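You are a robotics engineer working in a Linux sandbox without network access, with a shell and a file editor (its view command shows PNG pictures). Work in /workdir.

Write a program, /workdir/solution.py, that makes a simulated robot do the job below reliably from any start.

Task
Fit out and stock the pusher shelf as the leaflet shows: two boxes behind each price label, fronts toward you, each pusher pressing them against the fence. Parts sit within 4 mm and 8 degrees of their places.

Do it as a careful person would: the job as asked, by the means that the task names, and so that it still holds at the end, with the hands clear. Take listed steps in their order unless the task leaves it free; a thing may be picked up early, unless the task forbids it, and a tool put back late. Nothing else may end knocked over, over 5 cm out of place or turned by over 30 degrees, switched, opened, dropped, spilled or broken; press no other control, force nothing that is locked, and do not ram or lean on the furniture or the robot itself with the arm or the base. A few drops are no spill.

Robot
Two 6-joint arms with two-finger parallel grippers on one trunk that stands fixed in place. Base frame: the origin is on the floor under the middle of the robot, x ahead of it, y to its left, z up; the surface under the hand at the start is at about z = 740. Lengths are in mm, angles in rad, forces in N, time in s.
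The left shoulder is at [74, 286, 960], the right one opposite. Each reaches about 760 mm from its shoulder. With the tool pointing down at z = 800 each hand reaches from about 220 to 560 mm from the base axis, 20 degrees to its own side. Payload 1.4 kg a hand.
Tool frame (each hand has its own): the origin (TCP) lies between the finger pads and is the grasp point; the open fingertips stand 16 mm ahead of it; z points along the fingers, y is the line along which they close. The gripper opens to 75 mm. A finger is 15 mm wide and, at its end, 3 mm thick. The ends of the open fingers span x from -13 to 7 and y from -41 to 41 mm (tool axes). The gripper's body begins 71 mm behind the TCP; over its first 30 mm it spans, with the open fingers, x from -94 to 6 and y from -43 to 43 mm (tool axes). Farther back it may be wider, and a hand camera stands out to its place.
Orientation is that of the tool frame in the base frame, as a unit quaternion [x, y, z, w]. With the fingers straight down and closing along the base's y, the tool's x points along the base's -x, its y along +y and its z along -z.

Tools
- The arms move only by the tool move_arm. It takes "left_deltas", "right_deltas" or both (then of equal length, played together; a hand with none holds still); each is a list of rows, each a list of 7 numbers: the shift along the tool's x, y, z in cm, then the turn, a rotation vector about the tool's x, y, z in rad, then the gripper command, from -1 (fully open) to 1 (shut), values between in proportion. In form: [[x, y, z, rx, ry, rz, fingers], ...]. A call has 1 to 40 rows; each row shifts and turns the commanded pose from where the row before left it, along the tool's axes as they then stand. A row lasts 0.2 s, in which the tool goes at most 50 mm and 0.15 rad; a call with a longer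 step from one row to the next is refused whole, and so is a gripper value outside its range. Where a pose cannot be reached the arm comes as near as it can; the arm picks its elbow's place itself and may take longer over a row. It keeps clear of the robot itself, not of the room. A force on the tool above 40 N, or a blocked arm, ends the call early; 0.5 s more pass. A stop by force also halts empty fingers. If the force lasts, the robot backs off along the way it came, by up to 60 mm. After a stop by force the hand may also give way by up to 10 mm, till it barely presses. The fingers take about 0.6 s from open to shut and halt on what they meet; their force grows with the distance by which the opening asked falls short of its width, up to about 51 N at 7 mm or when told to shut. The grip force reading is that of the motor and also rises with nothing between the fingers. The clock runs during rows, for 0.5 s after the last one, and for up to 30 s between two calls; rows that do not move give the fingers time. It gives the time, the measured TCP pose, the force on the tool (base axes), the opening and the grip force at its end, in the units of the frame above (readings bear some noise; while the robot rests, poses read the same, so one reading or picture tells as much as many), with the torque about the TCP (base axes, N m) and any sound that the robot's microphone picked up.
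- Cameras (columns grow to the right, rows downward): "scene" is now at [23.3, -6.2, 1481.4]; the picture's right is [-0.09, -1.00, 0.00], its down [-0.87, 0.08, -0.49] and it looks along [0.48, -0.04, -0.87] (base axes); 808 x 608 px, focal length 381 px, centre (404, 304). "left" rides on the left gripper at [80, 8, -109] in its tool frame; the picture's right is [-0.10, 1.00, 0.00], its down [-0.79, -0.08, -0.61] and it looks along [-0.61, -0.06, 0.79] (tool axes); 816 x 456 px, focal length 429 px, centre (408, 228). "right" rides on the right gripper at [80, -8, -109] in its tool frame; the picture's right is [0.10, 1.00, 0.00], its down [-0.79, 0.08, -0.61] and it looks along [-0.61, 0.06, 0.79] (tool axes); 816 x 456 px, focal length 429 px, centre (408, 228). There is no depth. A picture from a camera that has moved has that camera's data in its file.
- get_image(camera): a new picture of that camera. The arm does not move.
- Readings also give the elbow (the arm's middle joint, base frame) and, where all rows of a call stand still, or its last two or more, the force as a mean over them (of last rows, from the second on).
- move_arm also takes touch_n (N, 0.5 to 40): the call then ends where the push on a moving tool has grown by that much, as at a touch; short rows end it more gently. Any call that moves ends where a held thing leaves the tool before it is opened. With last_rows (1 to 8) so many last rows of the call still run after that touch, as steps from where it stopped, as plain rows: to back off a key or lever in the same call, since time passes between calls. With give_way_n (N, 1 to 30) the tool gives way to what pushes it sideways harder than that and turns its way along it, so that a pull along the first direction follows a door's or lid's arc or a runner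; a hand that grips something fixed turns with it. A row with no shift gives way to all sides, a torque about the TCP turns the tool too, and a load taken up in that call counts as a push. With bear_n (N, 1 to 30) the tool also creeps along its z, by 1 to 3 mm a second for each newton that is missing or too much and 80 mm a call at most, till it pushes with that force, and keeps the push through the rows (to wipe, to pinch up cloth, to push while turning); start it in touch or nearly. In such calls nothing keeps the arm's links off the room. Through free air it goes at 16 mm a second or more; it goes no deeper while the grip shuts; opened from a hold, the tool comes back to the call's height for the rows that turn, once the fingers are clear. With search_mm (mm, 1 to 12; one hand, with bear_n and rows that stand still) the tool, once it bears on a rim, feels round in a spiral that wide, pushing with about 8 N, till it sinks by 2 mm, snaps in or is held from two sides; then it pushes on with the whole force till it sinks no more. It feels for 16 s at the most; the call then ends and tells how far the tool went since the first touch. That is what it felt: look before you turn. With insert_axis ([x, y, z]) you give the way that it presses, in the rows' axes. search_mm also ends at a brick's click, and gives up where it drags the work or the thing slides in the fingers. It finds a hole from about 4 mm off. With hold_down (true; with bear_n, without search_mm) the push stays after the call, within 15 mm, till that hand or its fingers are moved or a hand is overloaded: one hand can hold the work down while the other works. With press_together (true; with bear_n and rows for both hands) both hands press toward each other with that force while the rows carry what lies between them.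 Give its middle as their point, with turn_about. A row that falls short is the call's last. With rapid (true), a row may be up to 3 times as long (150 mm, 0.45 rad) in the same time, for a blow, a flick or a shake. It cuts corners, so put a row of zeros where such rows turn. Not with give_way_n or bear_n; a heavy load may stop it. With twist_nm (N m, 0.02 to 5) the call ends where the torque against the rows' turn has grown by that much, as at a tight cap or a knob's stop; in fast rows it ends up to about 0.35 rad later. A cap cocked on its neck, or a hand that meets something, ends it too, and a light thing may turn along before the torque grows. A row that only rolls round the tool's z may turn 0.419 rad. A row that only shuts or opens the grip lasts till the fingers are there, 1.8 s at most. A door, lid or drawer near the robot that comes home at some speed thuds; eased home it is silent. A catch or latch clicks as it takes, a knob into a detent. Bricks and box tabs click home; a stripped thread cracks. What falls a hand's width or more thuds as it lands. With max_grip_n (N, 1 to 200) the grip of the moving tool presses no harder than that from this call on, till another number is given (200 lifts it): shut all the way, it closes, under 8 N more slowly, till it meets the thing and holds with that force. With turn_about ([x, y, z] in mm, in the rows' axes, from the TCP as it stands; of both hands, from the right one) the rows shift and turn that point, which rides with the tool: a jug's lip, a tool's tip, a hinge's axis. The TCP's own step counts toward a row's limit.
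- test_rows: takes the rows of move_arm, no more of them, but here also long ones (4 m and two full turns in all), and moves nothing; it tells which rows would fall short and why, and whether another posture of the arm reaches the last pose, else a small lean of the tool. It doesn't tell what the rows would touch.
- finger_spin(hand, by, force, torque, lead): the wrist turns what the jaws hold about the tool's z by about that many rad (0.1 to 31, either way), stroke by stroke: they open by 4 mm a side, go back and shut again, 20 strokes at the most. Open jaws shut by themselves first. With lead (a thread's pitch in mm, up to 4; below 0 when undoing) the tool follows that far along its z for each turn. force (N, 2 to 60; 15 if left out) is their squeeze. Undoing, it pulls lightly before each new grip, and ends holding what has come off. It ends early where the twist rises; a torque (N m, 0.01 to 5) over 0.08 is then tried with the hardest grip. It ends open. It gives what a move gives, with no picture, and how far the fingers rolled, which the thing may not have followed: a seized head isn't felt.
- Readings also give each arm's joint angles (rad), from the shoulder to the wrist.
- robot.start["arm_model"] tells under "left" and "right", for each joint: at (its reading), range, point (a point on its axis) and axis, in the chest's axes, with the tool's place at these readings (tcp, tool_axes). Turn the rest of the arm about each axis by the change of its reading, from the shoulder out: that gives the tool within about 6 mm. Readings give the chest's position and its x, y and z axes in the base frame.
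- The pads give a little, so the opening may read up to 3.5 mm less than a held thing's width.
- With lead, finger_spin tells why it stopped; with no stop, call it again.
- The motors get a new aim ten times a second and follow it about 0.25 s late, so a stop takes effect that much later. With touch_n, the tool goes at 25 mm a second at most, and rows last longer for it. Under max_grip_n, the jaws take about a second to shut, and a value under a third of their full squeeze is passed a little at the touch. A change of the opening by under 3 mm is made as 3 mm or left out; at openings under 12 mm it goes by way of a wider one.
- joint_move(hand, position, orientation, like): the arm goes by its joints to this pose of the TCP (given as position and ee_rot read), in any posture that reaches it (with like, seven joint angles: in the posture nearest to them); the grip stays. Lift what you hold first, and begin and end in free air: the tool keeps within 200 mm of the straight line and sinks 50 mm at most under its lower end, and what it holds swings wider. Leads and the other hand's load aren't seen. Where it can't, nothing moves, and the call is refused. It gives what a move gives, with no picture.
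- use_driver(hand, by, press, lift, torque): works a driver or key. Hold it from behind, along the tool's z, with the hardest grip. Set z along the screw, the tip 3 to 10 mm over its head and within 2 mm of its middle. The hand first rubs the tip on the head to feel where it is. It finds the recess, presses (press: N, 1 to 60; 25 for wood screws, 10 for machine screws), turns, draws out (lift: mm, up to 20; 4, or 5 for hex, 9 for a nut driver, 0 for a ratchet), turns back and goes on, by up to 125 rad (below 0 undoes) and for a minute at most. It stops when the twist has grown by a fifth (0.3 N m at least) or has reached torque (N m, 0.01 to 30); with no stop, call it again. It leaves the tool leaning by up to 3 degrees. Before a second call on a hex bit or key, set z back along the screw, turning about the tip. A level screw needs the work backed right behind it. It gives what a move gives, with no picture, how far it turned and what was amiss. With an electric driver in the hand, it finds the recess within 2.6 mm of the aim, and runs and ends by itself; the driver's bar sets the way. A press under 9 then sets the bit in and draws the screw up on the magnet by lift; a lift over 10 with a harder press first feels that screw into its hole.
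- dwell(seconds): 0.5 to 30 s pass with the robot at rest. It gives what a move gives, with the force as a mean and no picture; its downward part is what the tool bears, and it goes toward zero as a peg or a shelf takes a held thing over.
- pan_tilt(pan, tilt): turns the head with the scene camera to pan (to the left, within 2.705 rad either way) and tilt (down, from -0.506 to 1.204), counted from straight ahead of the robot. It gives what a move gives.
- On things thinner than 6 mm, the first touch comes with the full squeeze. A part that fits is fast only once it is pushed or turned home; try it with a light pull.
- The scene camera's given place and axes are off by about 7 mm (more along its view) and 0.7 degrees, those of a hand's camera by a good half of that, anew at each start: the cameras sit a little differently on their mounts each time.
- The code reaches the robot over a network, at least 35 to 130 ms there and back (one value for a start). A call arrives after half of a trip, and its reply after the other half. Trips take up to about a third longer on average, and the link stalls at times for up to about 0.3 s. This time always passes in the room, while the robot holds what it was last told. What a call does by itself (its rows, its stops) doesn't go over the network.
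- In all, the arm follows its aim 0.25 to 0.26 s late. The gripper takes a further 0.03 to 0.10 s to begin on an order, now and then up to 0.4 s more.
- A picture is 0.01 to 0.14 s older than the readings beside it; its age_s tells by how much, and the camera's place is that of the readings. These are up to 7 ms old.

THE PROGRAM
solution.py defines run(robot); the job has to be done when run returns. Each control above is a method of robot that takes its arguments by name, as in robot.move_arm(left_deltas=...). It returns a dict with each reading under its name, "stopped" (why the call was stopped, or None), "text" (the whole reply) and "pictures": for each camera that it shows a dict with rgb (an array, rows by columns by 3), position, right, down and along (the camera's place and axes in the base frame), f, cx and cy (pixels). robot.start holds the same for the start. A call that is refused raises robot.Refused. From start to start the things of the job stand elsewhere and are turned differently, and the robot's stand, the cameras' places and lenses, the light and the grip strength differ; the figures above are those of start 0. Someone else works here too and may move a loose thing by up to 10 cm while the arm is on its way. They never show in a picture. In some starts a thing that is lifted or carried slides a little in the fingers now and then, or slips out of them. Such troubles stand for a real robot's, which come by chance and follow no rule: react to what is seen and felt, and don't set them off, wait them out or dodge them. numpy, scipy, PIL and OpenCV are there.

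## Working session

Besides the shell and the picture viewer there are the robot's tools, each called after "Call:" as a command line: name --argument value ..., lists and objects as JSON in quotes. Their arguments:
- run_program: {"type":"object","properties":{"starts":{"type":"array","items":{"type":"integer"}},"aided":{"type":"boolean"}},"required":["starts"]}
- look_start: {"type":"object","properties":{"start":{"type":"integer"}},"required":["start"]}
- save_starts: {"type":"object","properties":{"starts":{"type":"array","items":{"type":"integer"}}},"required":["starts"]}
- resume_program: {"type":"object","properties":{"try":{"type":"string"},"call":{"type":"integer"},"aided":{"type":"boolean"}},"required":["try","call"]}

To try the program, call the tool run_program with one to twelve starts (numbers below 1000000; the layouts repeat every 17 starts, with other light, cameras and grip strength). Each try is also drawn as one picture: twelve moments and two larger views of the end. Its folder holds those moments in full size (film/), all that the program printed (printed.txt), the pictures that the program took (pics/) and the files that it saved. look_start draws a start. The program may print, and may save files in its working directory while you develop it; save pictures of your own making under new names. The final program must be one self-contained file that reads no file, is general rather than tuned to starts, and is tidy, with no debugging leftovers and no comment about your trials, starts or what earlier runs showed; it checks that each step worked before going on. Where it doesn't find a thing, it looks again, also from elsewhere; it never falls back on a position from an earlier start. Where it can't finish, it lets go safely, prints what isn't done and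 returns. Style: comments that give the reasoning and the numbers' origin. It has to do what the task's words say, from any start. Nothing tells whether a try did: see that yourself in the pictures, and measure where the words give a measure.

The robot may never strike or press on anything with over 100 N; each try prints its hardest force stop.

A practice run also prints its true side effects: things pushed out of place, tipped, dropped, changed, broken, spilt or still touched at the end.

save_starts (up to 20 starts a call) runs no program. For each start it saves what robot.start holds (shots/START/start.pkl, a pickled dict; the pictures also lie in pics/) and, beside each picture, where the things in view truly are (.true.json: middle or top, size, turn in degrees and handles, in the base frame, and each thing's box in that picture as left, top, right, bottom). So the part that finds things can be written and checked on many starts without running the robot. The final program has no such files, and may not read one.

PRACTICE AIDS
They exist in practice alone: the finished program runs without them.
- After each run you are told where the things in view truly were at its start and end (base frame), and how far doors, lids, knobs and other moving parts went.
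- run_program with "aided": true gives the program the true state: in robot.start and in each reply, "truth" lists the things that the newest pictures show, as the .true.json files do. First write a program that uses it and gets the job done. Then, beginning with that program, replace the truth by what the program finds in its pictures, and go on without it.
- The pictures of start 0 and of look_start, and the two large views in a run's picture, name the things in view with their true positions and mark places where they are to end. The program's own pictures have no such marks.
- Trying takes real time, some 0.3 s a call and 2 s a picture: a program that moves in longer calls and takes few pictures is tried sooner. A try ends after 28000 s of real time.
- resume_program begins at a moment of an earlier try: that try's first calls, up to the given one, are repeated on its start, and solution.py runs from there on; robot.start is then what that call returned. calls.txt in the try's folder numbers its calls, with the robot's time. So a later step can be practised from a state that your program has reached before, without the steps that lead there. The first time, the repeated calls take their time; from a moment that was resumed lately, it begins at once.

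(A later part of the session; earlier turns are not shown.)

```bash
cd /workdir && cp solution.py /tmp/probe_solution.py && cat src/g_job.py
```

```text
# ------------------------------------------------------------------ handling

PARK = np.array([-0.85, -0.2, 1.8, 1.2, np.pi / 2, 0])      # out of the head camera's view of the table

MASS = {"divider": 0.06, "fence": 0.1, "strip": 0.06, "rose": 0.1, "tea": 0.1, "plaster": 0.05}
FREE_SIGHT = (0, -0.27), (0.9, 0.25)            # middle and half size of a hand picture's part without fingers
SQUEEZE = {"rose": 30, "tea": 30, "plaster": 22}            # N; a plaster box caves in at about 37


class Entry:
    """The way of a held thing into its seat, one end first. Places are given by the foot of that
    leading end: along toward the end of its seat, aside and up, all from where it will rest."""

    def __init__(self, arm, seat):
        self.arm, self.seat = arm, seat
        self.rim, self.within, self.inward, self.pitch = SEATS[arm.held.kind]
        rooms = {}
        for self.end in (-1, 1):
            # The end on the camera's side is nearest to the wrist's axes and wanders least.
            rooms[self.end] = min(arm.room(self.at(-5, 0, self.rim + 4)), 0.12) + 0.01 * self.end * arm.grip[0, 0]
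        self.end = max(rooms, key=rooms.get)

    def at(self, along, aside, up, level=False, yaw=0):
        """The tool's pose."""
        tip = self.end * self.arm.held.shape.high[0]
        return (shift(z=up) @ self.seat @ shift(tip + along * self.end * self.inward, aside) @ turn(2, yaw * DEG)
                @ turn(1, 0 if level else self.end * self.pitch * DEG) @ shift(-tip) @ inv(self.arm.grip))

    def ends(self):
        """The places of the leading and of the trailing end."""
        thing = self.arm.held
        tips = np.outer([self.end, -self.end], [thing.shape.high[0], 0, 0])
        off = put(thing.T, tips) - put(self.seat, tips)
        return np.c_[(off @ self.seat[:3, :2]) * [self.end * self.inward, 1], off[:, 2]]

    def entered(self):
        """Whether each end is below the rim."""
        return self.ends()[:, 2] < self.within


class Worker:
    """The two arms at work in the world. One moves at a time; the other is parked."""

    def __init__(self, robot):
        self.robot, self.world = robot, None
        self.source = None                      # where the thing in hand was taken from the table
        self.arms = [Arm(robot, name) for name in SIDE]

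    # ---- getting about

    def outline(self, arm):
        """Points on the hand and on what it holds, in the tool's axes."""
        points = hand_points(round(arm.opening))
        return np.vstack([points, put(arm.grip, own_points(arm.held.kind))]) if arm.held else points

    def travel(self, arm, q):
        way = route(arm, q, self.outline(arm), Relief(self.world.solids(without=arm.held)), self.world.ground)
        check(way, "no clear way for the hand")
        if len(way) > 1:
            stopped = arm.swing(*way[:-1])
            check(not stopped, stopped)
        # The last course is a move of its own, so that it starts from where the arm has really got to.
        stopped = arm.swing(course(arm, arm.q, q))
        check(not stopped, stopped)

    def park(self, arms):
        for arm in arms:
            if np.abs(arm.q - PARK).max() > 0.15:
                self.travel(arm, PARK)

    def go(self, arm, T):
        self.park(other for other in self.arms if other is not arm)
        self.travel(arm, arm.joints_for(T))

    def glide(self, arm, *poses, step=15):
        stopped = arm.move(*poses, step=step)
        check(not stopped, stopped)

    def creep(self, arm, T, stages=3):
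        """A short move in stages, each of which takes back what friction has bent the last one by."""
        start = arm.T
        for k in range(stages):
            self.glide(arm, blend(start, T, (k + 1) / stages), step=5)

    # ---- looking with the hand

    def sight(self, arm, wanted=None, reach=9):
        """Take a hand picture and learn from it. The view's `found` tells each thing's match and
        number of points."""
        world, picture, best = self.world, arm.look(), None
        before = {t: t.T for t in world.things if t is not arm.held and t is not world.leaflet}
        if arm.held:
            arm.check_grip(picture)
        # A right fit rates about 0.6. One that rates less may have locked on the neighbours of the
        # shelf's many parallel lines, so a wider search follows.
        for wide in (False, True) if arm.calibrated else (True,):
            view = copy.copy(picture)
            for thing, T in before.items():
                thing.T, thing.C = T, None
            if wide:
                arm.place(view, doubt=25)
                pixels, rolls = (24, [0]) if arm.calibrated else (75, np.arange(-9, 10, 3))
                aim_camera(view, [*before], world.things, pixels, rolls)
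            view.found = world.refine(view, [*before], wanted, reach)
            match, counts = np.array(list(view.found.values())).T
            view.match = match @ counts / counts.sum() if counts.sum() > 80 else 0
            if not best or view.match > best.match + 0.05:
                best, after = view, {t: t.T for t in before}
            if view.match > 0.55 or counts.sum() < 150:
                break
        for thing, T in after.items():
            thing.T = T
        if best.match > MATCHED:
            arm.learn(best)
        if arm.held:
            arm.held.T = arm.T @ arm.grip
        return best

    def lookouts(self, arm, target, distances):
        """Tool poses, well above everything and within the table's width (there are walls beyond),
        from which the hand's camera sees the target."""
        T = looks_at(arm, target, distances)
        T = T[self.world.within(T[:, :3, 3], -400, 400, 560)]
        return T[Relief(self.world.solids()).gap(T, hand_points(75)[::3], WIDE) > 60]

    def nearer_arm(self, point):
        return self.arms[int(point[1] < 0)]

    def side_views(self, arm, thing):
        """Hand pictures of a thing, one after another, from about 35 degrees beside it and with as
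        much of it in sight as can be."""
        T = self.lookouts(arm, put(thing.T, thing.shape.high * [0, 0, 0.5]), (260, 330))
        cameras = T @ arm.mount
        eyes = put(inv(thing.T), cameras[:, :3, 3])
        costs = np.abs(np.abs(eyes[:, 1]) / np.linalg.norm(eyes, axis=1) - 0.6) + np.abs(eyes[:, 0]) / 1000
        costs += np.linalg.norm(arm.joints_for(T) - arm.q, axis=1) / 20
        points = put(thing.T, block(*np.linspace(thing.shape.low, thing.shape.high, 3).T))
        P = put_all(inv(cameras), points)
        costs += (np.abs(P[..., :2] / P[..., 2:] - FREE_SIGHT[0]) > FREE_SIGHT[1]).any(2).mean(1)
        others = [t for t in self.world.things if t is not thing]
        for k in np.argsort(costs)[:40]:
            depths = [t.shape.hit(put(inv(t.T), cameras[k, :3, 3]), (points - cameras[k, :3, 3]) @ t.T[:3, :3])[0]
                      for t in others]
            costs[k] += (np.min(depths, 0) < 1).mean() - 1
        for _ in range(min(len(T), 3)):
            k = costs.argmin()
            costs += 2 * (np.linalg.norm(eyes - eyes[k], axis=1) < 120)
            self.go(arm, T[k])
            yield self.sight(arm, None if thing.home else thing, 25)

    def inspect(self, thing):
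        """Confirm where a loose thing stands and which way it faces."""
        if not thing.on_shelf and self.world.within(thing.T[:3, 3], FENCE_X - 6, 167, 179):     # it has dropped there
            thing.T = shift(z=DECK if thing.item in LANES else FLOOR) @ thing.T
        for view in self.side_views(self.nearer_arm(thing.T[:3, 3]), thing):
            if thing.item in ("strip", "fence"):
                self.world.check_stance(view, thing)
            if view.found[thing][0] > MATCHED and self.world.check_front(view, thing):
                self.world.note_ground(thing)
                thing.inspected = True
                break
        return thing.inspected

    def search_around(self, point):
        """Look down on a point of the table with a hand's camera, for the parts that are missing."""
        arm = self.nearer_arm(point)
        T = self.lookouts(arm, point, (380, 440))
        if len(T):
            self.go(arm, T[(T @ arm.mount)[:, 2, 3].argmax()])
            self.world.find_missing(Finder(self.sight(arm).halved()))

    def account_for_parts(self):
        """Make sure of every loose part: one that is overlooked could be run into."""
        world = self.world
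        places = list(put(world.shelf.T, block((-100, 120), (0, 230, -230, 440, -440), [0])))
        for _ in range(40):
            unsure = [t for t in world.parts if not (t.home or t.inspected)]
            if unsure:
                thing = max(unsure, key=lambda t: t.T[1, 3])
                if not self.inspect(thing):
                    note("   NOT THERE", thing.kind, show(thing.T))
                    world.parts.remove(thing)
                    world.recall()
                    places.insert(0, thing.T[:3, 3])
            elif world.missing() and places:
                self.search_around(places.pop(0))
        check(not world.missing(), "not found standing on the table: " + ", ".join(world.missing()))

    def seated(self, arm, thing, seat):
        """Whether a part that has just been let go sits in its seat, the right way round."""
        shown = False
        for view in self.side_views(arm, thing):
            thing.T, shown = seat, shown or view.found[thing][0] > 0.5
            if verdict := seating(view, thing, self.world.things):
                return verdict > 0 and self.world.check_front(view, thing) >= 0
        return shown

    def calibrate(self, arm):
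        """Look at the shelf from five postures, each as unlike the earlier ones as can be."""
        T = self.lookouts(arm, put(self.world.shelf.T, np.array([40, 60 * arm.side, 20])), (280, 340))
        q = arm.joints_for(T)
        novelty, seen, matches = -np.linalg.norm(q - np.median(q, 0), axis=1), [], 0
        for k in range(5):
            seen.append(novelty.argmax())
            novelty = np.linalg.norm(q[:, None] - q[seen], axis=2).min(1)
            self.go(arm, T[seen[-1]])
            if k == 0:
                arm.find_fingers()
            matches += self.sight(arm).match > MATCHED
        arm.calibrated = matches >= 4
        if not arm.calibrated:
            arm.forget()
            raise Trouble(f"the {arm.name} hand's pictures don't fit the shelf")

    # ---- taking and leaving

    def take(self, arm, thing, grip, opening):
        if not thing.on_shelf:
            self.source = thing.T
        arm.open_to(opening)
        for rise, least in ((2 * RISE, 0.2), (RISE, 0.32)):
            above, lean = hover(arm, thing.T @ grip.take, rise, astride=True)
            if np.isfinite(lean):
                self.go(arm, above)
                view = self.sight(arm, thing)
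                check(view.found[thing][0] > least, f"the {thing.kind} is not where it was")
        T = thing.T @ grip.take
        arm.settle(hover(arm, T, RISE, astride=True)[0], 2, 1, 2)
        self.glide(arm, T)
        arm.settle(T)
        note("   at grip", tw(inv(arm.T) @ T), arm.room(T))
        check(arm.miss(T)[0] < 5, "the fingers met something")
        if thing.kind == "fallen fence":        # a fingertip slides along the plate up to the foot
            self.glide(arm, thing.T @ shift(z=-8) @ grip.take, step=4)
        arm.open_to(0, max_grip_n=SQUEEZE.get(thing.kind, 200))
        arm.play(arm.still(2))
        check(grip.fits(arm.opening), "the fingers missed")
        # The pads centre the thing and turn it flat; in their own plane it stays where it was.
        short = twist(untwist(inv(T) @ arm.T) * [1, 0, 1, 0, 1, 0])
        arm.hold(thing, inv(grip.T @ short), grip.release)
        arm.load = MASS[thing.item]
        self.glide(arm, hover(arm, arm.T, RISE, astride=True)[0])
        if grip.slant:
            arm.hold(thing, inv(grip.held_at(arm.opening) @ short), grip.release)

    def let_go(self, arm, rest):
        """Leave the held thing, which will come to rest at this pose."""
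        arm.relax()
        arm.held.T, arm.held, arm.load = rest, None, 0.0
        arm.open_to(arm.release)
        self.glide(arm, hover(arm, arm.T, RISE)[0], step=10)

    def bring(self, arm, stop):
        """Carry the held thing to above a stop, and see there how it sits in the fingers."""
        for _ in range(3):
            grip, T = arm.grip, arm.tool_for(shift(stop.beyond) @ stop.T)
            # Friction in the wrist can leave it 20 mm off, so a box waits above the others in the shelf.
            high, lean = hover(arm, T, stop.rise + RISE)
            waits = arm.swung or (stop.ends is not None and np.isfinite(lean))
            self.go(arm, high if waits else hover(arm, T, stop.rise)[0])
            self.sight(arm)
            if arm.grip is grip or arm.swung:
                break

    def set_down(self, arm, stop):
        self.bring(arm, stop)
        T = arm.tool_for(stop.T)
        self.glide(arm, shift(z=6) @ T, step=10)
        arm.settle(shift(z=6) @ T, 1.5, 0.5, 2)
        self.glide(arm, shift(z=-9) @ T, step=4)
        rest = arm.T @ inv(T) @ stop.T
        self.let_go(arm, standing(*rest[:2, 3], yaw_of(rest)))

    def put_back(self, arm):
        """Set the held thing down on the table, if possible where it came from."""
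        planner = Planner([arm], arm.held, self.world.solids(without=arm.held), self.world.ground)
        stop = planner.resting_place(arm, arm.tool_for(pose()), self.source)
        check(stop, "no place to set it down")
        self.set_down(arm, stop)

    def put_below(self, arm):
        """The last resort: lower the held thing onto whatever lies below it."""
        thing, relief = arm.held, Relief(self.world.solids(without=arm.held))
        arm.move(shift(z=-relief.gap(arm.T, self.outline(arm))) @ arm.T, step=8)
        self.let_go(arm, standing(*thing.T[:2, 3], yaw_of(thing.T)))

    def seat_part(self, arm, stop):
        """Put a thin part in as a person would: one end first, pecking about until it drops below
        the rim; then along to the seat's end, which lines up the other end; then level."""
        entry, kind = Entry(arm, stop.T), arm.held.kind
        at, rim = entry.at, entry.rim
        asides = np.arange(-5, 5.1, 0.25)
        odds = np.exp(-0.5 * (asides / 1.8) ** 2)   # of the seat's lying there; it has 1.2 mm of play a side
        strays = [0]                            # by how much the joints' friction bends the way down
        for along in [-5] * 4 + [-8] * 6:
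            aside = asides[gaussian_filter(odds, 3).argmax()] - np.mean(strays)
            self.glide(arm, at(along, aside, rim + 4), step=12)
            arm.settle(at(along, aside, rim + 4), 0.6, 0.2, 2)
            self.glide(arm, at(along, aside, min(rim - 15, -1)), step=5)
            note("peck", along, aside, entry.ends().ravel())
            if entry.entered()[0]:
                break
            odds[np.abs(asides - entry.ends()[0, 1]) < 1.1] *= 0.2
< truncated lines 306-376 >
...     check(entry.ends()[:, 2].max() < 8, f"the {kind} box did not go all the way down")

    def plan(self, things, goals):
        """The cheapest first carry toward a goal for any of these things: its planner, hand, grip and stop; or None."""
        world, least, best = self.world, np.inf, None
        for thing in things:
            planner = Planner(self.arms, thing, world.solids(without=thing), world.ground)
            leg = planner.first_leg(goals, least)
            if leg and leg[0] < least:
                least, best = leg[0], (planner, *leg[1:])
        return best

    def carry(self, kind, goals, home):
        """Bring a loose thing of this kind to one of the goals, or at least a stage nearer.
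        One that lies askew on the shelf goes first."""
        spare = [t for t in self.world.parts if t.item == kind and not t.home]
        spare = [t for t in spare if t.on_shelf] or spare
        loose = [t for t in spare if t.kind == kind]
        leg = self.plan(loose, goals)
        if not leg:
            return self.rescue(min(spare, key=lambda t: t in loose))
        planner, arm, grip, stop = leg
        thing = planner.thing
        note("leg", arm.name, kind, show(thing.T), show(grip.T), grip.slant, "goal" if stop in goals else "relay", show(stop.T))
        try:
            self.take(arm, thing, grip, planner.opening(arm, grip)[0])
            if stop not in goals:
                return self.set_down(arm, stop)
            self.bring(arm, stop)
            check(not arm.swung, f"the {kind} has swung round in the fingers")
            if kind in LANES:
                self.lower_box(arm, stop)
                thing.home = home
                # One that leans toward the robot falls back on its foot.
                middle = put(thing.T, thing.shape.low * [0, 1, 0]) + thing.shape.high[1] * self.world.shelf.T[:3, 0]
                self.let_go(arm, standing(*middle[:2], yaw_of(stop.T), TABLE + DECK))
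                match, _ = self.sight(arm, thing).found[thing]
                note("placed", tw(inv(stop.ends[0]) @ thing.T), match)
                check(match > 0.3, f"the {kind} box does not stand in its lane")
            else:
                self.seat_part(arm, stop)
                thing.home = home
                self.let_go(arm, stop.T)
                check(self.seated(arm, thing, stop.T), f"the {kind} does not sit right")
        except Trouble:
            thing.home, thing.inspected = None, False
            arm.mishaps[grip] += 1
            raise

    def hand_over(self, giver, stop):
        """Hold a fallen part out to the other hand, which takes it by its thickness and sets it down upright."""
        self.bring(giver, stop)
        part, taker = giver.held, self.arms[giver.side > 0]
        upright = part.T @ shift(0, part.shape.low[1], part.shape.high[2] / 2) @ turn(0, -np.pi / 2)
        # The two hands' fingers are clear of each other from 80 mm apart.
        grips = [g for g in grips_for(part.item) if abs(g.T[0, 3] - inv(giver.grip)[0, 3]) > 80]
        costs = reach_costs(taker, upright[None], [g.T for g in grips], 0)[0] + [g.cost for g in grips]
        check(costs.min() < np.inf, f"the other hand can't reach the {part.item}")
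        grip = grips[costs.argmin()]
        T = upright @ grip.T
        taker.open_to(grip.width + PICK_PLAY[0])
        self.travel(taker, taker.joints_for(T @ shift(z=-60)))
        self.glide(taker, T)
        taker.settle(T)
        taker.open_to(0, max_grip_n=200)
        taker.play(taker.still(2))
        taken = grip.fits(taker.opening)
        if taken:
            giver.held, giver.load, taker.load = None, 0.0, giver.load
            part.become(part.item, taker.T @ inv(grip.T))
        leaver = giver if taken else taker
        leaver.open_to(50)
        leaver.move(leaver.T @ shift(z=-60))
        check(taken, f"the other hand missed the {part.item}")
        taker.hold(part, inv(grip.T), grip.release)
        self.put_back(taker)

    def rescue(self, thing):
        """Bring a thing that has been dropped back on its foot, or first to where there is room to
        take it. The next look round shows how it has ended up."""
        fallen = thing.kind != thing.item
        check(fallen or thing.item == "strip", f"no {thing.item} is within reach")
        planner = Planner(self.arms, thing, self.world.solids(without=thing), self.world.ground)
        goals, thing.inspected = meetings(), False
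        if thing.item in LANES and thing.on_shelf:
            return self.raise_box(thing)
        if fallen and thing.kind in PINCHES and (leg := planner.first_leg(goals, np.inf)):
            _, arm, grip, stop = leg
            note("leg", arm.name, thing.kind, show(thing.T), show(grip.T), "goal" if stop in goals else "relay", show(stop.T))
            self.take(arm, thing, grip, planner.opening(arm, grip)[0])
            return self.hand_over(arm, stop) if stop in goals else self.set_down(arm, stop)
        self.stroke(thing, thing.item in LANES and planner.tipping(thing.T) or planner.dragging())

    def raise_box(self, box):
        """Stand up a box that lies in its lane. The fingers may brush the fence."""
        world, back = self.world, self.world.shelf.T @ lying_in(box.item)
        others = STAND + solids_of(t for t in world.things if t is not box and t.kind != "fence")
        try:
            self.stroke(box, Planner(self.arms, box, others, world.ground).raising(back))
        finally:
            box.become(box.item, back @ shift(y=box.shape.low[1] - box.shape.high[2] / 2))

    def stroke(self, thing, plan):
        """Take the tip of the shut fingers along a planned way over a fallen thing."""
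        check(plan, f"no room to stand the {thing.item} up")
        arm, way = plan
        note("stroke", arm.name, show(thing.T), show(way[0]), way[-1][:3, 3] - way[0][:3, 3])
        arm.open_to(0)
        self.go(arm, hover(arm, thing.T @ way[0], RISE)[0])
        check(self.sight(arm, thing).found[thing][0] > MATCHED, f"the {thing.item} is not where it was")
        self.glide(arm, thing.T @ way[0])
        arm.settle(thing.T @ way[0])
        self.glide(arm, *thing.T @ way[1:], step=4)
        arm.relax()
        self.glide(arm, hover(arm, arm.T, RISE)[0])

    def shove(self, lane, distance, overrun):
        """Move a pusher by this distance with shut fingers."""
        world, pusher = self.world, self.world.pushers[lane]
        fixed = Relief(STAND + solids_of(t for t in world.things if t is not pusher and t not in world.boxes_in(lane)))
        planner = Planner(self.arms, pusher, world.solids(without=pusher), world.ground)
        # A shallower hold is less sure, but lets the hand lean farther over the boxes.
        plan = planner.shove(distance, overrun, fixed, 20) or planner.shove(distance, overrun, fixed, 12)
        check(plan, "the pusher is out of reach")
        arm, start, mark = plan
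        along = world.shelf.T[:3, 0] * np.sign(distance)
        arm.open_to(0)
        self.go(arm, hover(arm, start, 35)[0])
        self.sight(arm)
        self.glide(arm, start)
        arm.settle(start, 1.5, 1, 2)
        # Until the arm is at rest, its readings may show it at the mark although the pusher holds it back.
        for _ in range(4):
            self.glide(arm, mark, step=12)
            arm.rest()
            note("shove", arm.name, tw(inv(pose(mark[:3, 3])) @ pose(arm.T[:3, 3]))[:3])
            if (mark - arm.T)[:3, 3] @ along < 2:
                break
        if distance > 0:
            arm.relax()
        pusher.T = world.pusher_at(lane, PUSHER_LOCK if distance > 0 else stocked_travel(lane))
        self.glide(arm, pose(-12 * along) @ arm.T, hover(arm, pose(-12 * along) @ arm.T, 35)[0])


# ------------------------------------------------------------------ the job

class Job(Worker):

    def __init__(self, robot):
        super().__init__(robot)
        self.head_error = pose()                # the head camera's true pose in its given one
        self.retries = 0                        # of the step at hand

    def filled(self, home):
        return any(t.home == home for t in self.world.parts)

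    def stock(self, lane, home):
        world = self.world
        for box in world.parts:
            # One that has slipped out of the fingers into its place may stay there.
            T = inv(world.shelf.T) @ box.T
            in_place = box.on_shelf and abs(T[1, 3] - LANES[lane]) < 6 and T[1, 0] < -0.99
            if box.kind == lane and in_place and not box.home:
                box.home = home
                return
        self.carry(lane, lane_goals(world.shelf, lane, world.boxes_in(lane)), home)

    def lock(self, lane):
        """Push a pusher back onto its lock, which is just before its end stop; farther if it has sprung back."""
        self.shove(lane, PUSHER_LOCK - self.world.travel(lane) + 2 + 3 * min(self.retries, 2), 4)

    def release(self, lane):
        """Pull a pusher off its lock, and see that it has pressed the boxes against the fence.
        Print on the lids passes for edges, so the back box has to match better there than where it was."""
        world = self.world
        back, _, _ = moving = [*world.boxes_in(lane), world.pushers[lane]]
        stayed = [Thing(t.kind, t.T, spread(1, 0.5)) for t in moving]
        others = [t for t in world.things if t not in moving]
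        # A stretched arm gives by 20 mm before the lock does. The pusher then runs 58 mm.
        self.shove(lane, -26 - 6 * min(self.retries, 2), -20)
        self.survey()
        check(world.travel(lane) < PUSHER_LOCK - 6, "the pusher is still locked")
        for view in self.side_views(self.nearer_arm(back.T[:3, 3]), back):
            (match, count), rival = view.found[back], fit(view, stayed, others + stayed, (2, 1.2, 0.7))[0][0]
            note("released", match, count, rival)
            if count > 30 and max(match, rival) > 0.42 and abs(match - rival) > 0.1:
                if match > rival:
                    return
                break
        for thing, old in zip(moving, stayed):
            thing.T = old.T
        raise Trouble("the boxes have not moved up to the fence")

    def stages_left(self):
        """What the leaflet shows and is not done yet, stage by stage: the names of each stage's
        steps, and what does them. Within a stage the order is free."""
        world = self.world

        def fitting(kind, seats):
            return {name: functools.partial(self.carry, kind, seat_goals(world.shelf, kind, y), name)
                    for name, y in seats.items() if not self.filled(name)}

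        # The middle lane comes first, while the hand can still lean over the outer ones.
        rows = [{f"{row} {lane} box": functools.partial(self.stock, lane, f"{row} {lane} box")
                 for lane in ("tea", "plaster", "rose") if not self.filled(f"{row} {lane} box")}
                for row in ("front", "back")]
        unfilled = [lane for lane in LANES if len(world.boxes_in(lane)) < 2]
        locks = {f"lock the {lane} pusher": functools.partial(self.lock, lane)
                 for lane in unfilled if world.travel(lane) < PUSHER_LOCK - 6}
        releases = {f"release the {lane} pusher": functools.partial(self.release, lane)
                    for lane in LANES if lane in unfilled or world.travel(lane) > stocked_travel(lane) + 4}
        stages = [fitting("divider", {f"divider {k + 1}": y for k, y in enumerate(POCKET_YS)}),
                  fitting("fence", {"fence": 0}), fitting("strip", {"price strip": 0}), locks, *rows, releases]
        return list(filter(None, stages))

    def survey(self):
        self.park(self.arms)
        view = View(self.robot.get_image(camera="scene")["pictures"]["scene"])
        view.T, view.C = view.given @ self.head_error, spread(2, 0.2) if self.world else view.C
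        view.hidden = view.cover(STAND[:1] + [s for arm in self.arms for s in arm.solids()], 3)
        finder = Finder(view)
        self.world = self.world or World(finder)
        self.world.survey(finder)
        self.head_error = inv(view.given) @ view.T
        return view

    def find_shelf(self):
        """The first look. With the head straight and tilted by 1 rad, the whole table is in view."""
        for arm in self.arms:
            arm.swing(course(arm, arm.q, PARK))
        for pan, tilt in ((0, 1.0), (0.2, 0.85), (-0.2, 0.85), (0, 1.15), (0, 0.7)):
            self.robot.pan_tilt(pan=pan, tilt=tilt)
            with contextlib.suppress(Trouble):
                self.survey()
                break
        check(self.world, "the shelf and its leaflet are not in sight")
        self.robot.pan_tilt(pan=0, tilt=1.0)

    def look_round(self):
        for arm in self.arms:
            if not arm.calibrated:
                self.calibrate(arm)
        self.survey()
        self.account_for_parts()

    def recover(self, last):
        """Put back what a hand holds, and lift the hands clear."""
        for arm in self.arms:
            if arm.held and last:
                self.put_below(arm)
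            elif arm.held:
                arm.relax()
                arm.move(hover(arm, arm.T, RISE)[0])
                self.put_back(arm)
            elif np.abs(arm.q - PARK).max() > 0.15:
                arm.relax()
                arm.open_to(max(arm.opening + 10, 20))
                arm.move(hover(arm, arm.T, RISE)[0])

    def attempt(self, name, action):
        """Whether an action has worked. After trouble, the hands are made free for the next one."""
        for k in range(5):
            try:
                self.recover(k == 4) if k else action()
                return k == 0
            except (Trouble, self.robot.Refused) as trouble:
                print(f"{name}: {trouble}")
        return False

    def work(self):
        """Each round looks afresh and takes a step of the first stage that is not done, so one that
        has failed is tried again. One that keeps failing lets the others of its stage go first."""
        self.find_shelf()
        tries = collections.Counter()
        while max(tries.values(), default=0) < 12 and not any(arm.held for arm in self.arms):
            if not self.attempt("looking round", self.look_round):
                tries["looking round"] += 4
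            elif stages := self.stages_left():
                name = min(stages[0], key=lambda name: tries[name] // 5)
                note("STEP", name)
                self.retries = tries[name]
                tries[name] += 1
                self.attempt(name, stages[0][name])
            else:
                return


def run(robot):
    job = Job(robot)
    try:
        job.work()
        job.park(job.arms)
    except (Trouble, robot.Refused) as trouble:
        print(f"Stopped: {trouble}")
    left = [name for stage in job.stages_left() for name in stage] if job.world else ["everything"]
    print("Not done: " + ", ".join(left) if left else "The shelf is fitted out and stocked.")
```

```bash
cd /workdir && cat src/e_planning.py
```

```text
# ------------------------------------------------------------------ room to move

TIGHT, ROOMY, WIDE = 1, 6, 14                   # clearances: the least, the wanted, and in travel


def skin(solids, gap=7):
    """Points along the edges of eight-cornered solids, and more thinly over their faces."""
    points = []
    for corners in solids:
        cube = corners.reshape(2, 2, 2, 3)
        counts = [int(np.linalg.norm(np.diff(cube, axis=k), axis=-1).max() / gap) + 1 for k in range(3)]
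        index = np.indices(np.add(counts, 1)).reshape(3, -1).T
        outer = ((index == 0) | (index == counts)).sum(1)
        share = (index / counts)[(outer > 1) | ((outer == 1) & ((index % 3 == 0).sum(1) > 1))]
        weights = np.stack([1 - share, share], -1)
        points.append(np.einsum("ni,nj,nk,ijkc->nc", *weights.swapaxes(0, 1), cube))
    return np.vstack(points)


@functools.cache
def hand_points(opening):
    return skin(hand_solids(opening))


@functools.cache
def own_points(kind):
    return skin([block(*zip(s.min(0), s.max(0))) for s in SHAPES[kind].solids])


def solids_of(things):
    return [put(t.T, s) for t in things for s in t.shape.solids]


class Relief:
    """Heights of solids that stand on the table, grown by a clearance. What is clear of them
    can also rise straight up."""

    CORNER, CELLS = np.array([-100, -850]), np.array([1100, 1700])      # a cell is 1 mm wide

    def __init__(self, solids):
        height = np.full(self.CELLS, TABLE, np.float32)
        for corners in solids:
            cells = self.cells(corners)
            low, high = cells.min(0), cells.max(0) + 1
            inside = cv2.fillConvexPoly(np.zeros(high - low, np.uint8),
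                                        cv2.convexHull((cells - low)[:, ::-1].astype(np.int32)), 1) > 0
            faces = ConvexHull(corners).equations
            faces = faces[faces[:, 2] > 0.3]
            xy = self.CORNER + low + np.argwhere(inside)
            top = (-(xy @ faces[:, :2].T + faces[:, 3]) / faces[:, 2]).min(1)
            patch = height[low[0]:high[0], low[1]:high[1]]
            patch[inside] = np.maximum(patch[inside], top)
        self.heights = {c: cv2.dilate(height, np.ones((2 * c + 1,) * 2)) for c in (TIGHT, ROOMY, WIDE)}

    def cells(self, points):
        return (points[..., :2] - self.CORNER + 0.5).astype(int).clip(0, self.CELLS - 1)

    def gap(self, T, points, clearance=TIGHT):
        """For each pose, how high the lowest of its points stays above the relief."""
        P = put_all(T, points)
        at = self.cells(P)
        return (P[..., 2] - self.heights[clearance][at[..., 0], at[..., 1]]).min(-1)


# The robot's own stand: its plate, the post of the head and the feet of the arms.
STAND = [block((-80, 160), (-425, 425), (TABLE, 895)), block((-80, 0), (-45, 45), (TABLE, 1500))]
STAND += [block((0, 125), (300 * s - 60, 300 * s + 60), (TABLE, 1000)) for s in (-1, 1)]


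def detours(arm, q):
    """Postures above q by which a move can leave it or come to it."""
    T = links(arm.side, q)[3]
    out = T[:3, 3] * [1, 1, 0] - [60, 300 * arm.side, 0]
    out /= np.linalg.norm(out)
    found = [q]
    for up in (40, 90, 160):
        for back in (0, 15, 35, 60, 100, -40):
            raised = solve_joints(arm.side, pose(np.array([0, 0, up]) - back * out) @ T)
            if joint_room(raised) > 0.03:
                found.append(raised)
                break
    return found + [q - [0, angle, 0, 0, 0, 0] for angle in (0.2, 0.45)]


def outside(ground, points):
    """How far points lie outside the part of the table that is known to be there."""
    rim = ConvexHull(ground).equations
    return (points[..., :2] @ rim[:, :2].T + rim[:, 2]).max(-1)


def course(arm, a, b):
    """Closely spaced postures from a to b. Going evenly in the joints stays within their ranges,
    but takes a held thing round in a bow and tilts it, so that goes straight where it can."""
    shares = np.linspace(0, 1, int(np.abs(b - a).sum() / 0.03) + 2)
    even = a + (b - a) * shares[:, None]
    if not arm.held:
        return even
    T = links(arm.side, even)[3] @ arm.grip
    ends, yaws = T[[0, -1]], np.unwrap(yaw_of(T))[[0, -1]]
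    leans = turn(2, -yaws) @ pose(R=ends[:, :3, :3])
    line = np.c_[1 - shares, shares] @ np.c_[ends[:, :3, 3], yaws]
    T = pose(line[:, :3]) @ turn(2, line[:, 3]) @ np.array([blend(*leans, share) for share in shares])
    straight = solve_joints(arm.side, T @ inv(arm.grip))
    possible = joint_room(straight).min() > min(joint_room(even).min() - 0.01, 0.03)
    return straight if possible and np.abs(np.diff(straight, axis=0)).max() < 0.1 else even


def route(arm, goal, points, relief, ground):
    """Courses that take the points of hand and load to the goal posture, or None. Only near its
    two ends may the way come closer to things than the wide clearance. If it can be done, a held
    thing stays upright and above the table: should it slip out, it then lands there on its foot."""
    ends = np.array([arm.true_links(q)[3] for q in (arm.q, goal)])
    # Where the hand now is, it may well seem to touch what it has just left; it must not get deeper.
    least = min(relief.gap(ends[0], points) - 1, 0)

    def clear(a, b):
        T = arm.true_links(course(arm, a, b))[3]
        far = np.minimum(*(np.abs((T - end)[:, :2]).dot([150, 150, 150, 1]).max(1) for end in ends)) > 25
        return ((relief.gap(T, points) > (least if a is arm.q else 0)).all()
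                and (relief.gap(T[far], points, WIDE) > (30 if arm.held else WIDE)).all())

    def cost(way):
        length = np.linalg.norm(np.diff(way, axis=0), axis=1).sum()
        if not arm.held:
            return length
        T = arm.true_links(np.vstack([course(arm, a, b) for a, b in zip(way, way[1:])]))[3] @ arm.grip
        return length + max(outside(ground, T[:, :3, 3]).max(), 0) / 10 + 30 * (1 - T[:, 2, 2].min())

    starts = [q for q in detours(arm, arm.q) if clear(arm.q, q)]
    goals = [q for q in detours(arm, goal) if clear(q, goal)]
    ways = []
    for a, b in itertools.product(starts, goals):
        # Half way it may pass higher, or farther from the stand, where a long thing has room to turn.
        half = (a + b) / 2
        outward = solve_joints(arm.side, shift(x=100) @ links(arm.side, half)[3])
        ways += [[a, *middle, b] for middle in ([], [half - [0, 0.3, 0, 0, 0, 0]], [outward])]
    for way in sorted(ways, key=lambda way: cost([arm.q, *way, goal])):
        if joint_room(np.array(way)).min() > -0.02 and all(map(clear, way, way[1:])):
            return [course(arm, a, b) for a, b in zip([arm.q] + way, way + [goal]) if a is not b]
    return None


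def looks_at(arm, target, distances):
    """Reachable tool poses whose camera has the target in the part of its picture that the
    fingers leave free."""
    ray = arm.mount[:3, :3] @ [0, -0.27, 0.96]
    T = np.array([pose(target) @ turn(2, yaw * DEG) @ turn(1, -tilt * DEG) @ turn(0, roll * DEG) @ DOWN
                  @ pose(-arm.mount[:3, 3] - distance * ray)
                  for yaw in range(-180, 180, 20) for tilt in (-20, 0, 15, 30)
                  for roll in (-30, -15, 0, 15, 30) for distance in distances])
    return T[arm.room(T) > 0.1]


# ------------------------------------------------------------------ choosing grips

# Ways to pinch: quarter turns from closing across the thickness, the width between the pads,
# offsets along the thing, and the height of the TCP. Fence and strip are taken high, so that the
# fingertips stay above the shelf's walls and the fingers' thick part above the dividers.
# A soap box swings in the fingers unless it is held over its middle. A fallen fence is taken by its
# foot, which stands 4 mm proud of its plate.
PINCHES = {
    "divider": [(0, 2.9, (0, 25, 50), 49)],
    "fence": [(0, 3.6, range(0, 100, 10), 44)],
    "strip": [(0, 10.8, range(0, 100, 15), 30)],
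    "fallen strip": [(0, 30, (30, 45, 60), 18.5)],
    "fallen fence": [(0, 12, (15, 30, 45, 60), 25.5)],
    "rose": [(0, 42, (0,), 66)],
    "tea": [(0, 42, (0,), 66)],
    "plaster": [(0, 40, (0, 12), 74), (1, 66, (0,), 76)],
}
PICK_PLAY = (26, 14, 5)                         # by how much the fingers open beyond the width
RISE = 45                                       # lifts the fingertips clear of any of these things
RELAY_COST = 6                                  # of setting a thing down on the way, as against awkward grips
CROSSING_COST = 4.5                             # of reaching over the middle lane, whose boxes hide the shelf
TIP = 15                                        # from the TCP to the fingertips

# A fallen box is too wide for the fingers, but a fingertip that presses on the edge above its foot
# and draws outward levers it up. Pressed more than 9 mm from the edge, it slides instead. The way of
# the tip, inward and up from that edge: above, 12 N deep for the soft arm, outward, and away.
TIPPING = [(7, 8), (7, -28), (-35, -30), (-60, -20)]


class Grip:
    """The tool's pose in a thing's axes as it takes hold (`take`) and once the thing lies flat
    between the pads (`T`). The two differ for a slanted pinch, which lengthens the reach: it has
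    one pad over a top edge and the other fingertip against a face."""

    def __init__(self, kind, quarters, width, offset, height, tilt, slant=0):
        top = SHAPES[kind].high[2]
        self.width, self.tilt, self.slant, self.depth = width, tilt, slant, top - height + TIP - 0.55 * abs(slant)
        self.edge = turn(2, quarters * np.pi / 2) @ shift(offset, np.sign(slant) * width / 2, top)
        self.take, self.T, self.span = self.pose_at(slant), self.pose_at(0), self.span_at(slant)
        self.release = max(width + (8 if width > 20 else 4), 13)     # the gripper skips narrower ones
        self.cost = (offset / (12 if kind in LANES else 45)) ** 2 + (tilt / 30) ** 2 + abs(slant) / 4 + quarters % 2

    def span_at(self, slant):
        return (self.width + self.depth * np.sin(np.abs(slant) * DEG)) / np.cos(slant * DEG)

    def pose_at(self, slant):
        between = shift(0, -np.sign(self.slant) * self.span_at(slant) / 2, TIP - self.depth)
        return self.edge @ turn(0, slant * DEG) @ between @ turn(1, -self.tilt * DEG) @ DOWN

    def fits(self, opening):
        """Whether the shut fingers have got the thing. The pads give by up to 3.5 mm."""
        return max(self.width - 3.5, 1) < opening < self.span + 2.5

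    def held_at(self, opening):
        """The tool's pose on the thing; the opening tells how much of a slant is left."""
        slants = np.linspace(0, self.slant, 36)
        return self.pose_at(slants[np.abs(self.span_at(slants) - opening).argmin()])


@functools.cache
def grips_for(kind, awkward=False):
    """Awkward grips, slanted or off the middle, only serve to bring a box to a better place."""
    slants, shares = ((0, 10, 15, 20, 25, 30, 35, 40), (0.35, 0.7)) if awkward else ((0,), ())

    def both_ways(values):
        return sorted({s * v for v in values for s in (-1, 1)})

    return [Grip(kind, quarters + half, width, offset, height, tilt, slant)
            for quarters, width, offsets, height in PINCHES[kind] for half in (0, 2)
            for offset in both_ways([*offsets, *np.multiply(shares, SHAPES[kind].high[quarters])])
            for tilt in (-30, -25, -20, -10, 0, 10, 20, 30, 40, 50) for slant in both_ways(slants)]


def hover(arm, T, rise, astride=False):
    """Tool poses above T, and the lean (degrees) that they need to stay in reach, or inf.
    Fingers that are astride a thing have to come and go in the plane of their pads."""
    leans = np.array([0, 6, 12, 18])
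    T = T[..., None, :, :]
    up = [0, 0, 1] - astride * T[..., :3, 1] * T[..., 2:3, 1]
    up *= rise / np.linalg.norm(up, axis=-1, keepdims=True)
    above = pose(T[..., :3, 3] + up, (turn(1, -leans * DEG) @ T)[..., :3, :3])
    reached = arm.room(above) > 0.05
    first = reached.argmax(-1)
    return (np.take_along_axis(above, first[..., None, None, None], -3)[..., 0, :, :],
            np.where(reached.any(-1), leans[first], np.inf))


class Stop:
    """A pose T at which a thing is left; the hand comes to it from `rise` above and `beyond`
    farther from the robot. A box is slid on from there to the first of the `ends` that the hand
    can get to. `side` tells which arm should serve it."""

    def __init__(self, T, rise=RISE, beyond=0, cost=0.0, exact=False, ends=None, side=0, crossing=CROSSING_COST):
        self.T, self.rise, self.beyond, self.exact, self.ends = T, rise, beyond, exact, ends
        self.costs = {name: cost + (crossing if side == -SIDE[name] else 0) for name in SIDE}


def reach_costs(arm, poses, holds, rise, exact=False, astride=False):
    """Cost of each tool pose on a thing (columns) at each pose of it (rows); inf where out of reach."""
    T = poses[:, None] @ np.array(holds)
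    room = arm.room(T)
    cost = np.full(room.shape, np.inf)
    ok = room > 0.06
    cost[ok] = 0.15 / room[ok] + hover(arm, T[ok], rise, astride)[1] * (1000 if exact else 0.15)
    return np.where(cost < 100, cost, np.inf)


class Planner:
    """Finds how to bring one thing to a goal among the others, by way of the table if it has to
    change hands or be turned further than a wrist can."""

    def __init__(self, arms, thing, others, ground):
        self.arms, self.thing, self.ground = arms, thing, ground
        self.others, self.itself = Relief(others), Relief(solids_of([thing]))

    def access(self, arm, T, rise, opening, astride=False):
        """Cost of the closeness to other things on the way down to T; inf if the hand touches."""
        above = hover(arm, T, rise, astride)[0]
        way, points = np.array([blend(T, above, k) for k in (0, 0.3, 0.6, 1)]), hand_points(round(opening))
        if self.others.gap(way, points).min() < 2:
            return np.inf
        return 2 * (self.others.gap(way, points, ROOMY).min() < 10)

    def opening(self, arm, grip):
        """The widest opening with which the hand gets astride the thing and nothing else, and its cost."""
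        T = self.thing.T @ grip.take
        for k, play in enumerate(PICK_PLAY):
            opening = min(grip.span + play, 75)
            # The widest is worth having only if it leaves a few mm to other things too.
            shutting = [hand_points(round(width)) for width in np.arange(grip.span + 3, opening + 9 * (k == 0), 5)]
            if self.itself.gap(T, hand_points(round(opening))) > 2 and all(self.others.gap(T, p) > 0 for p in shutting):
                cost = self.access(arm, T, RISE, opening, True) + k ** 4
                if cost < np.inf:
                    return opening, cost
        return 0, np.inf

    def leaving(self, arm, grip, stop):
        """Cost of letting go at a stop."""
        if self.itself.gap(self.thing.T @ grip.T, hand_points(60)) < 2:
            return np.inf
        return self.access(arm, stop.T @ grip.T, stop.rise, grip.release)

    def ways(self, grips, stops=None):
        """The cheapest (cost, arm, grip, stop) to let go at one of the stops; without stops, to
        take the thing where it is."""
        found, holds = [], [g.T if stops else g.take for g in grips]
        places = stops or [Stop(self.thing.T)]
        for arm in self.arms:
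            costs = np.vstack([reach_costs(arm, s.T[None], holds, s.rise, s.exact, not stops) + s.costs[arm.name]
                               for s in places])
            costs += [g.cost + arm.mishaps[g] for g in grips]
            done = set()
            for k in np.argsort(costs, None)[:np.isfinite(costs).sum()]:
                stop, grip = places[k // len(grips)], grips[k % len(grips)]
                if grip not in done and len(done) < 200:
                    extra = self.leaving(arm, grip, stop) if stops else self.opening(arm, grip)[1]
                    if extra < np.inf:
                        found.append((costs.flat[k] + extra, arm, grip, stop))
                        done.add(grip)
        return sorted(found, key=lambda way: way[0])

    def spots(self):
        """Free poses on the part of the table that is known to be there."""
        low, high = self.ground.min(0), self.ground.max(0)
        T = standing(*np.mgrid[low[0]:high[0]:22, low[1]:high[1]:40, 0:2 * np.pi:np.pi / 8].reshape(3, -1))
        shape = self.thing.shape
        foot = block(*zip(shape.low[:2], shape.high[:2]), [0])
        T = T[outside(self.ground, put_all(T, foot)).max(1) < 0]
        base = skin([block(*zip(shape.low[:2] - 8, shape.high[:2] + 8), (0, 1))])
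        return T[in_parts(lambda part: self.others.gap(part, base, ROOMY), T) > -1]

    def resting_place(self, arm, hold, wish):
        """A stop on the table near the wished pose for the thing as it is held, or None."""
        spots = np.vstack([wish[None], self.spots()])
        costs = reach_costs(arm, spots, [hold], RISE)[:, 0] + np.abs(spots - wish)[:, :2].dot([1, 1, 0, 0.02]).sum(1)
        for k in np.argsort(costs)[:min(np.isfinite(costs).sum(), 500)]:
            if self.access(arm, spots[k] @ hold, RISE, arm.release) < np.inf:
                return Stop(spots[k])
        return None

    def first_leg(self, goals, limit):
        """The cost of getting to one of the goals, and the hand, grip and stop of the first carry
        toward it, or None. No way by the table is sought that would cost more than the limit."""
        grips = grips_for(self.thing.kind)
        takes, gives = self.ways(grips), self.ways(grips, goals)
        if not takes and self.thing.kind in LANES:
            takes = self.ways(grips_for(self.thing.kind, awkward=True))
        direct = [(a[0] + b[0], *b[1:]) for a in takes for b in gives if a[1:3] == b[1:3]]
        best = min(direct, key=lambda way: way[0], default=None)
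        limit = min(limit, best[0]) if best else limit
        if takes and gives and limit > takes[0][0] + gives[0][0] + RELAY_COST:
            return self.relay(takes, gives, limit) or best
        return best

    def relay(self, takes, gives, limit):
        """The cost, hand and grip among `takes`, and the spot on the table, that best lead on to `gives`."""
        spots = self.spots()
        legs = [np.hstack([reach_costs(way[1], spots, [way[2].T], RISE) + way[0] for way in ways[:60]])
                for ways in (takes, gives)]
        # Clearance is dear to work out, so it is added only for the pair that looks best so far.
        checked = [np.zeros(leg.shape, bool) for leg in legs]
        for _ in range(1500):
            total = legs[0].min(1) + legs[1].min(1) + RELAY_COST
            if not len(total) or total.min() >= limit:
                break
            at = total.argmin()
            pair = [leg[at].argmin() for leg in legs]
            if all(c[at, k] for c, k in zip(checked, pair)):
                return total[at], *takes[pair[0]][1:3], Stop(spots[at])
            for leg, c, k, ways in zip(legs, checked, pair, (takes, gives)):
                if not c[at, k]:
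                    _, arm, grip, _ = ways[k]
                    leg[at, k] += self.access(arm, spots[at] @ grip.T, RISE, min(grip.width + PICK_PLAY[0], 75))
                    c[at, k] = True
        return None

    def shove(self, distance, overrun, fixed, depth):
        """The hand and the two tool poses between which its shut fingers move a pusher by this
        distance along its track, or None. The fingertips reach `depth` down its plate. The soft arm
        has to be sent beyond the mark, and springs on by up to `overrun` when the pusher gives.
        `fixed` is the relief without the boxes that go along with the pusher."""
        lean, aside, roll = np.mgrid[0:51:7, -60:61:15, -105:106:35].reshape(3, -1) * DEG
        tip = self.thing.T @ shift(z=self.thing.shape.high[2] - depth)
        T = tip @ turn(1, -lean) @ turn(0, aside) @ turn(2, roll) @ DOWN @ shift(z=-TIP)
        points, backs, sign = hand_points(0), np.arange(6, 44, 2), np.sign(distance)
        clear = np.array([self.itself.gap(shift(-sign * b) @ T, points, ROOMY) > 0 for b in backs])
        free = clear & [self.others.gap(shift(-sign * b) @ T, points) > 1 for b in backs]
        back = backs[free.argmax(0)]
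        starts = shift(-sign * back) @ T
        ends = shift(distance + sign * (ROOMY - backs[clear.argmax(0)])) @ T
        # The farther back the tips have to stay, the more of a ramp the finger is to the plate's edge.
        costs = np.where(free.any(0), back / 4 + 2 * (lean ** 2 + aside ** 2), np.inf)
        found = []
        for arm in self.arms:
            reach = costs + np.maximum(*(reach_costs(arm, poses, [pose()], 35)[:, 0]
                                         for poses in (starts, shift(overrun) @ ends)))
            for k in np.argsort(reach)[:min(np.isfinite(reach).sum(), 150)]:
                way = np.array([blend(starts[k], ends[k], share) for share in np.linspace(0, 1, 12)])
                if self.others.gap(way, points, ROOMY).min() > 4:
                    found.append((reach[k], arm, starts[k], ends[k]))
                    break
                if fixed.gap(way, points).min() > 1:
                    touching = (self.others.gap(way, points) < 1).sum()
                    found.append((reach[k] + 5 + touching, arm, starts[k], ends[k]))
        return min(found, key=lambda way: way[0])[1:] if found else None

    def stroke(self, T, path, yaws):
        """The hand, and its poses in the axes of a fallen thing at T, that take the tip of the shut
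        fingers along a path, or None. They turn their thin side toward the yaw, and lean that way."""
        angles = itertools.product(yaws, range(0, 41, 10), range(-45, 46, 15), (0, 180))
        yaw, lean, aside, roll = np.transpose(list(angles)) * DEG
        hands = turn(2, yaw) @ turn(0, lean) @ turn(1, aside) @ turn(2, roll) @ DOWN @ shift(z=-TIP)
        ways = pose(path) @ hands[:, None]
        costs = np.array([reach_costs(arm, (T @ ways).reshape(-1, 4, 4), [pose()], RISE).reshape(len(ways), -1).max(1)
                          for arm in self.arms]) + ((lean / DEG - 25) / 15) ** 2 + (aside / DEG / 30) ** 2
        for k in np.argsort(costs, None)[:np.isfinite(costs).sum()]:
            if self.others.gap(T @ ways[k % len(ways)], hand_points(0), ROOMY).min() > 2:
                return self.arms[k // len(ways)], ways[k % len(ways)]
        return None

    def tipping(self, T):
        """The stroke that tips a box, which lies at T, back on its foot, or None."""
        shape = self.thing.shape
        upright = T @ shift(y=shape.low[1]) @ turn(0, np.pi / 2) @ shift(y=shape.high[1] + 5)
        if self.others.gap(upright, own_points(self.thing.kind)) < 0:
            return None
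        return self.stroke(T, [(0, shape.low[1] + inward, shape.high[2] + up) for inward, up in TIPPING], [0])

    def raising(self, back):
        """The stroke for a box that lies in its lane, or None. Only from the pose `back` has it room
        to tip, so it is dragged there first; the fence then cuts the way outward short."""
        T, (_, half, top) = self.thing.T, self.thing.shape.high
        gap = (inv(T) @ back)[1, 3]
        path = [(25 - gap, 8), (25 - gap, -16), (45, -16), (25, 8), *TIPPING[:3], (-46, -20)]
        return self.stroke(T, [(0, gap - half + inward, top + up) for inward, up in path], [0])

    def dragging(self):
        """The stroke that drags a fallen thing by its middle to the nearest place where there is
        room to stand it up, or None. A fingertip holds better on it than it does on the table."""
        thing, top = self.thing, self.thing.shape.high[2]
        points = own_points(thing.kind)
        core = points - 4 * np.sign(points) * [1, 1, 0]         # it may be touching something
        for distance, angle in itertools.product(range(40, 260, 25), np.arange(16) * np.pi / 8):
            along = np.array([np.cos(angle), np.sin(angle), 0])
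            path = np.linspace(0, distance, 10)[:, None] * along
            T, ends = thing.T @ pose(path), thing.T @ pose([path[-1], path[-1] - 25 * along])    # it may lag
            if (outside(self.ground, T[-1, :3, 3]) < 0 and self.others.gap(T, core).min() > -1
                    and self.others.gap(ends, points, WIDE).min() > -1
                    and (thing.item not in LANES or all(map(self.tipping, ends)))
                    and (found := self.stroke(thing.T, path[::3] + [0, 0, top], (0, 90, 180, 270)))):
                # The soft arm presses with about 6 N when sent 16 mm too deep, and then trails by as much.
                arm, way = found
                return arm, pose([[0, 0, 8], [0, 0, -16], 16 * along - [0, 0, 16]]) @ way[[0, 0, -1]]
        return None


def meetings():
    """Where a hand may hold a fallen part out to the other: above the pushers, midway between the
    arms, and with its top edge raised half way toward the other hand. Both can reach all of these."""
    return [Stop(standing(340, 0, (90 + side * yaw) * DEG, 890) @ turn(0, np.pi / 4), 0, side=side, crossing=np.inf)
            for side in SIDE.values() for yaw in (30, 60, 90, 120)]


def seat_goals(shelf, kind, y=0):
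    """Where a part sits in the shelf. Dividers and the fence fit either way round. Each is brought
    down on the side of its seat that is away from the pushers, which stand only 3 mm from the fence."""
    x, yaws, beyond = {"divider": (POCKET_X, (0, 180), 8), "fence": (FENCE_X, (-90, 90), -14),
                       "strip": (RIB_X, (-90,), -5)}[kind]
    return [Stop(shelf.T @ standing(x, y, yaw * DEG, FLOOR), 30, beyond, exact=True) for yaw in yaws]


def lane_goals(shelf, kind, boxes):
    """Where a box may be lowered into its lane, behind the fence or the boxes that are there. At the
    end of the arm's reach it leans toward the robot, far less than the 24 degrees at which it would
    tip. It then ends farther back, in the way of the next box or of the finger that frees the pusher."""
    half, height = SHAPES[kind].high[1:]
    # The fingers pass above the fence, but need 14 mm between two boxes.
    front, barrier, slack = FENCE_FACE + 3, FLOOR + SHAPES["fence"].high[2] - DECK, 5
    for box in boxes:
        front, barrier, slack = put(inv(shelf.T) @ box.T, box.shape.corners)[:, 0].max() + 14, height, 10
    backs, leans = np.transpose(sorted((gap + barrier * np.sin(lean * DEG), lean)
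                                       for lean in (0, 4, 8, 12, 15) for gap in (0, 4, 9, 13, 17)))
    T = shelf.T @ shift(front + backs, LANES[kind], DECK) @ turn(1, -leans * DEG) @ standing(half, 0, -np.pi / 2, 0)
    costs, side = (backs / slack) ** 2 + leans / 6, {"rose": 1, "tea": 0, "plaster": -1}[kind]
    return [Stop(T[k], 64, 0, costs[k], True, T[:k + 1], side) for k in range(len(T))]
```

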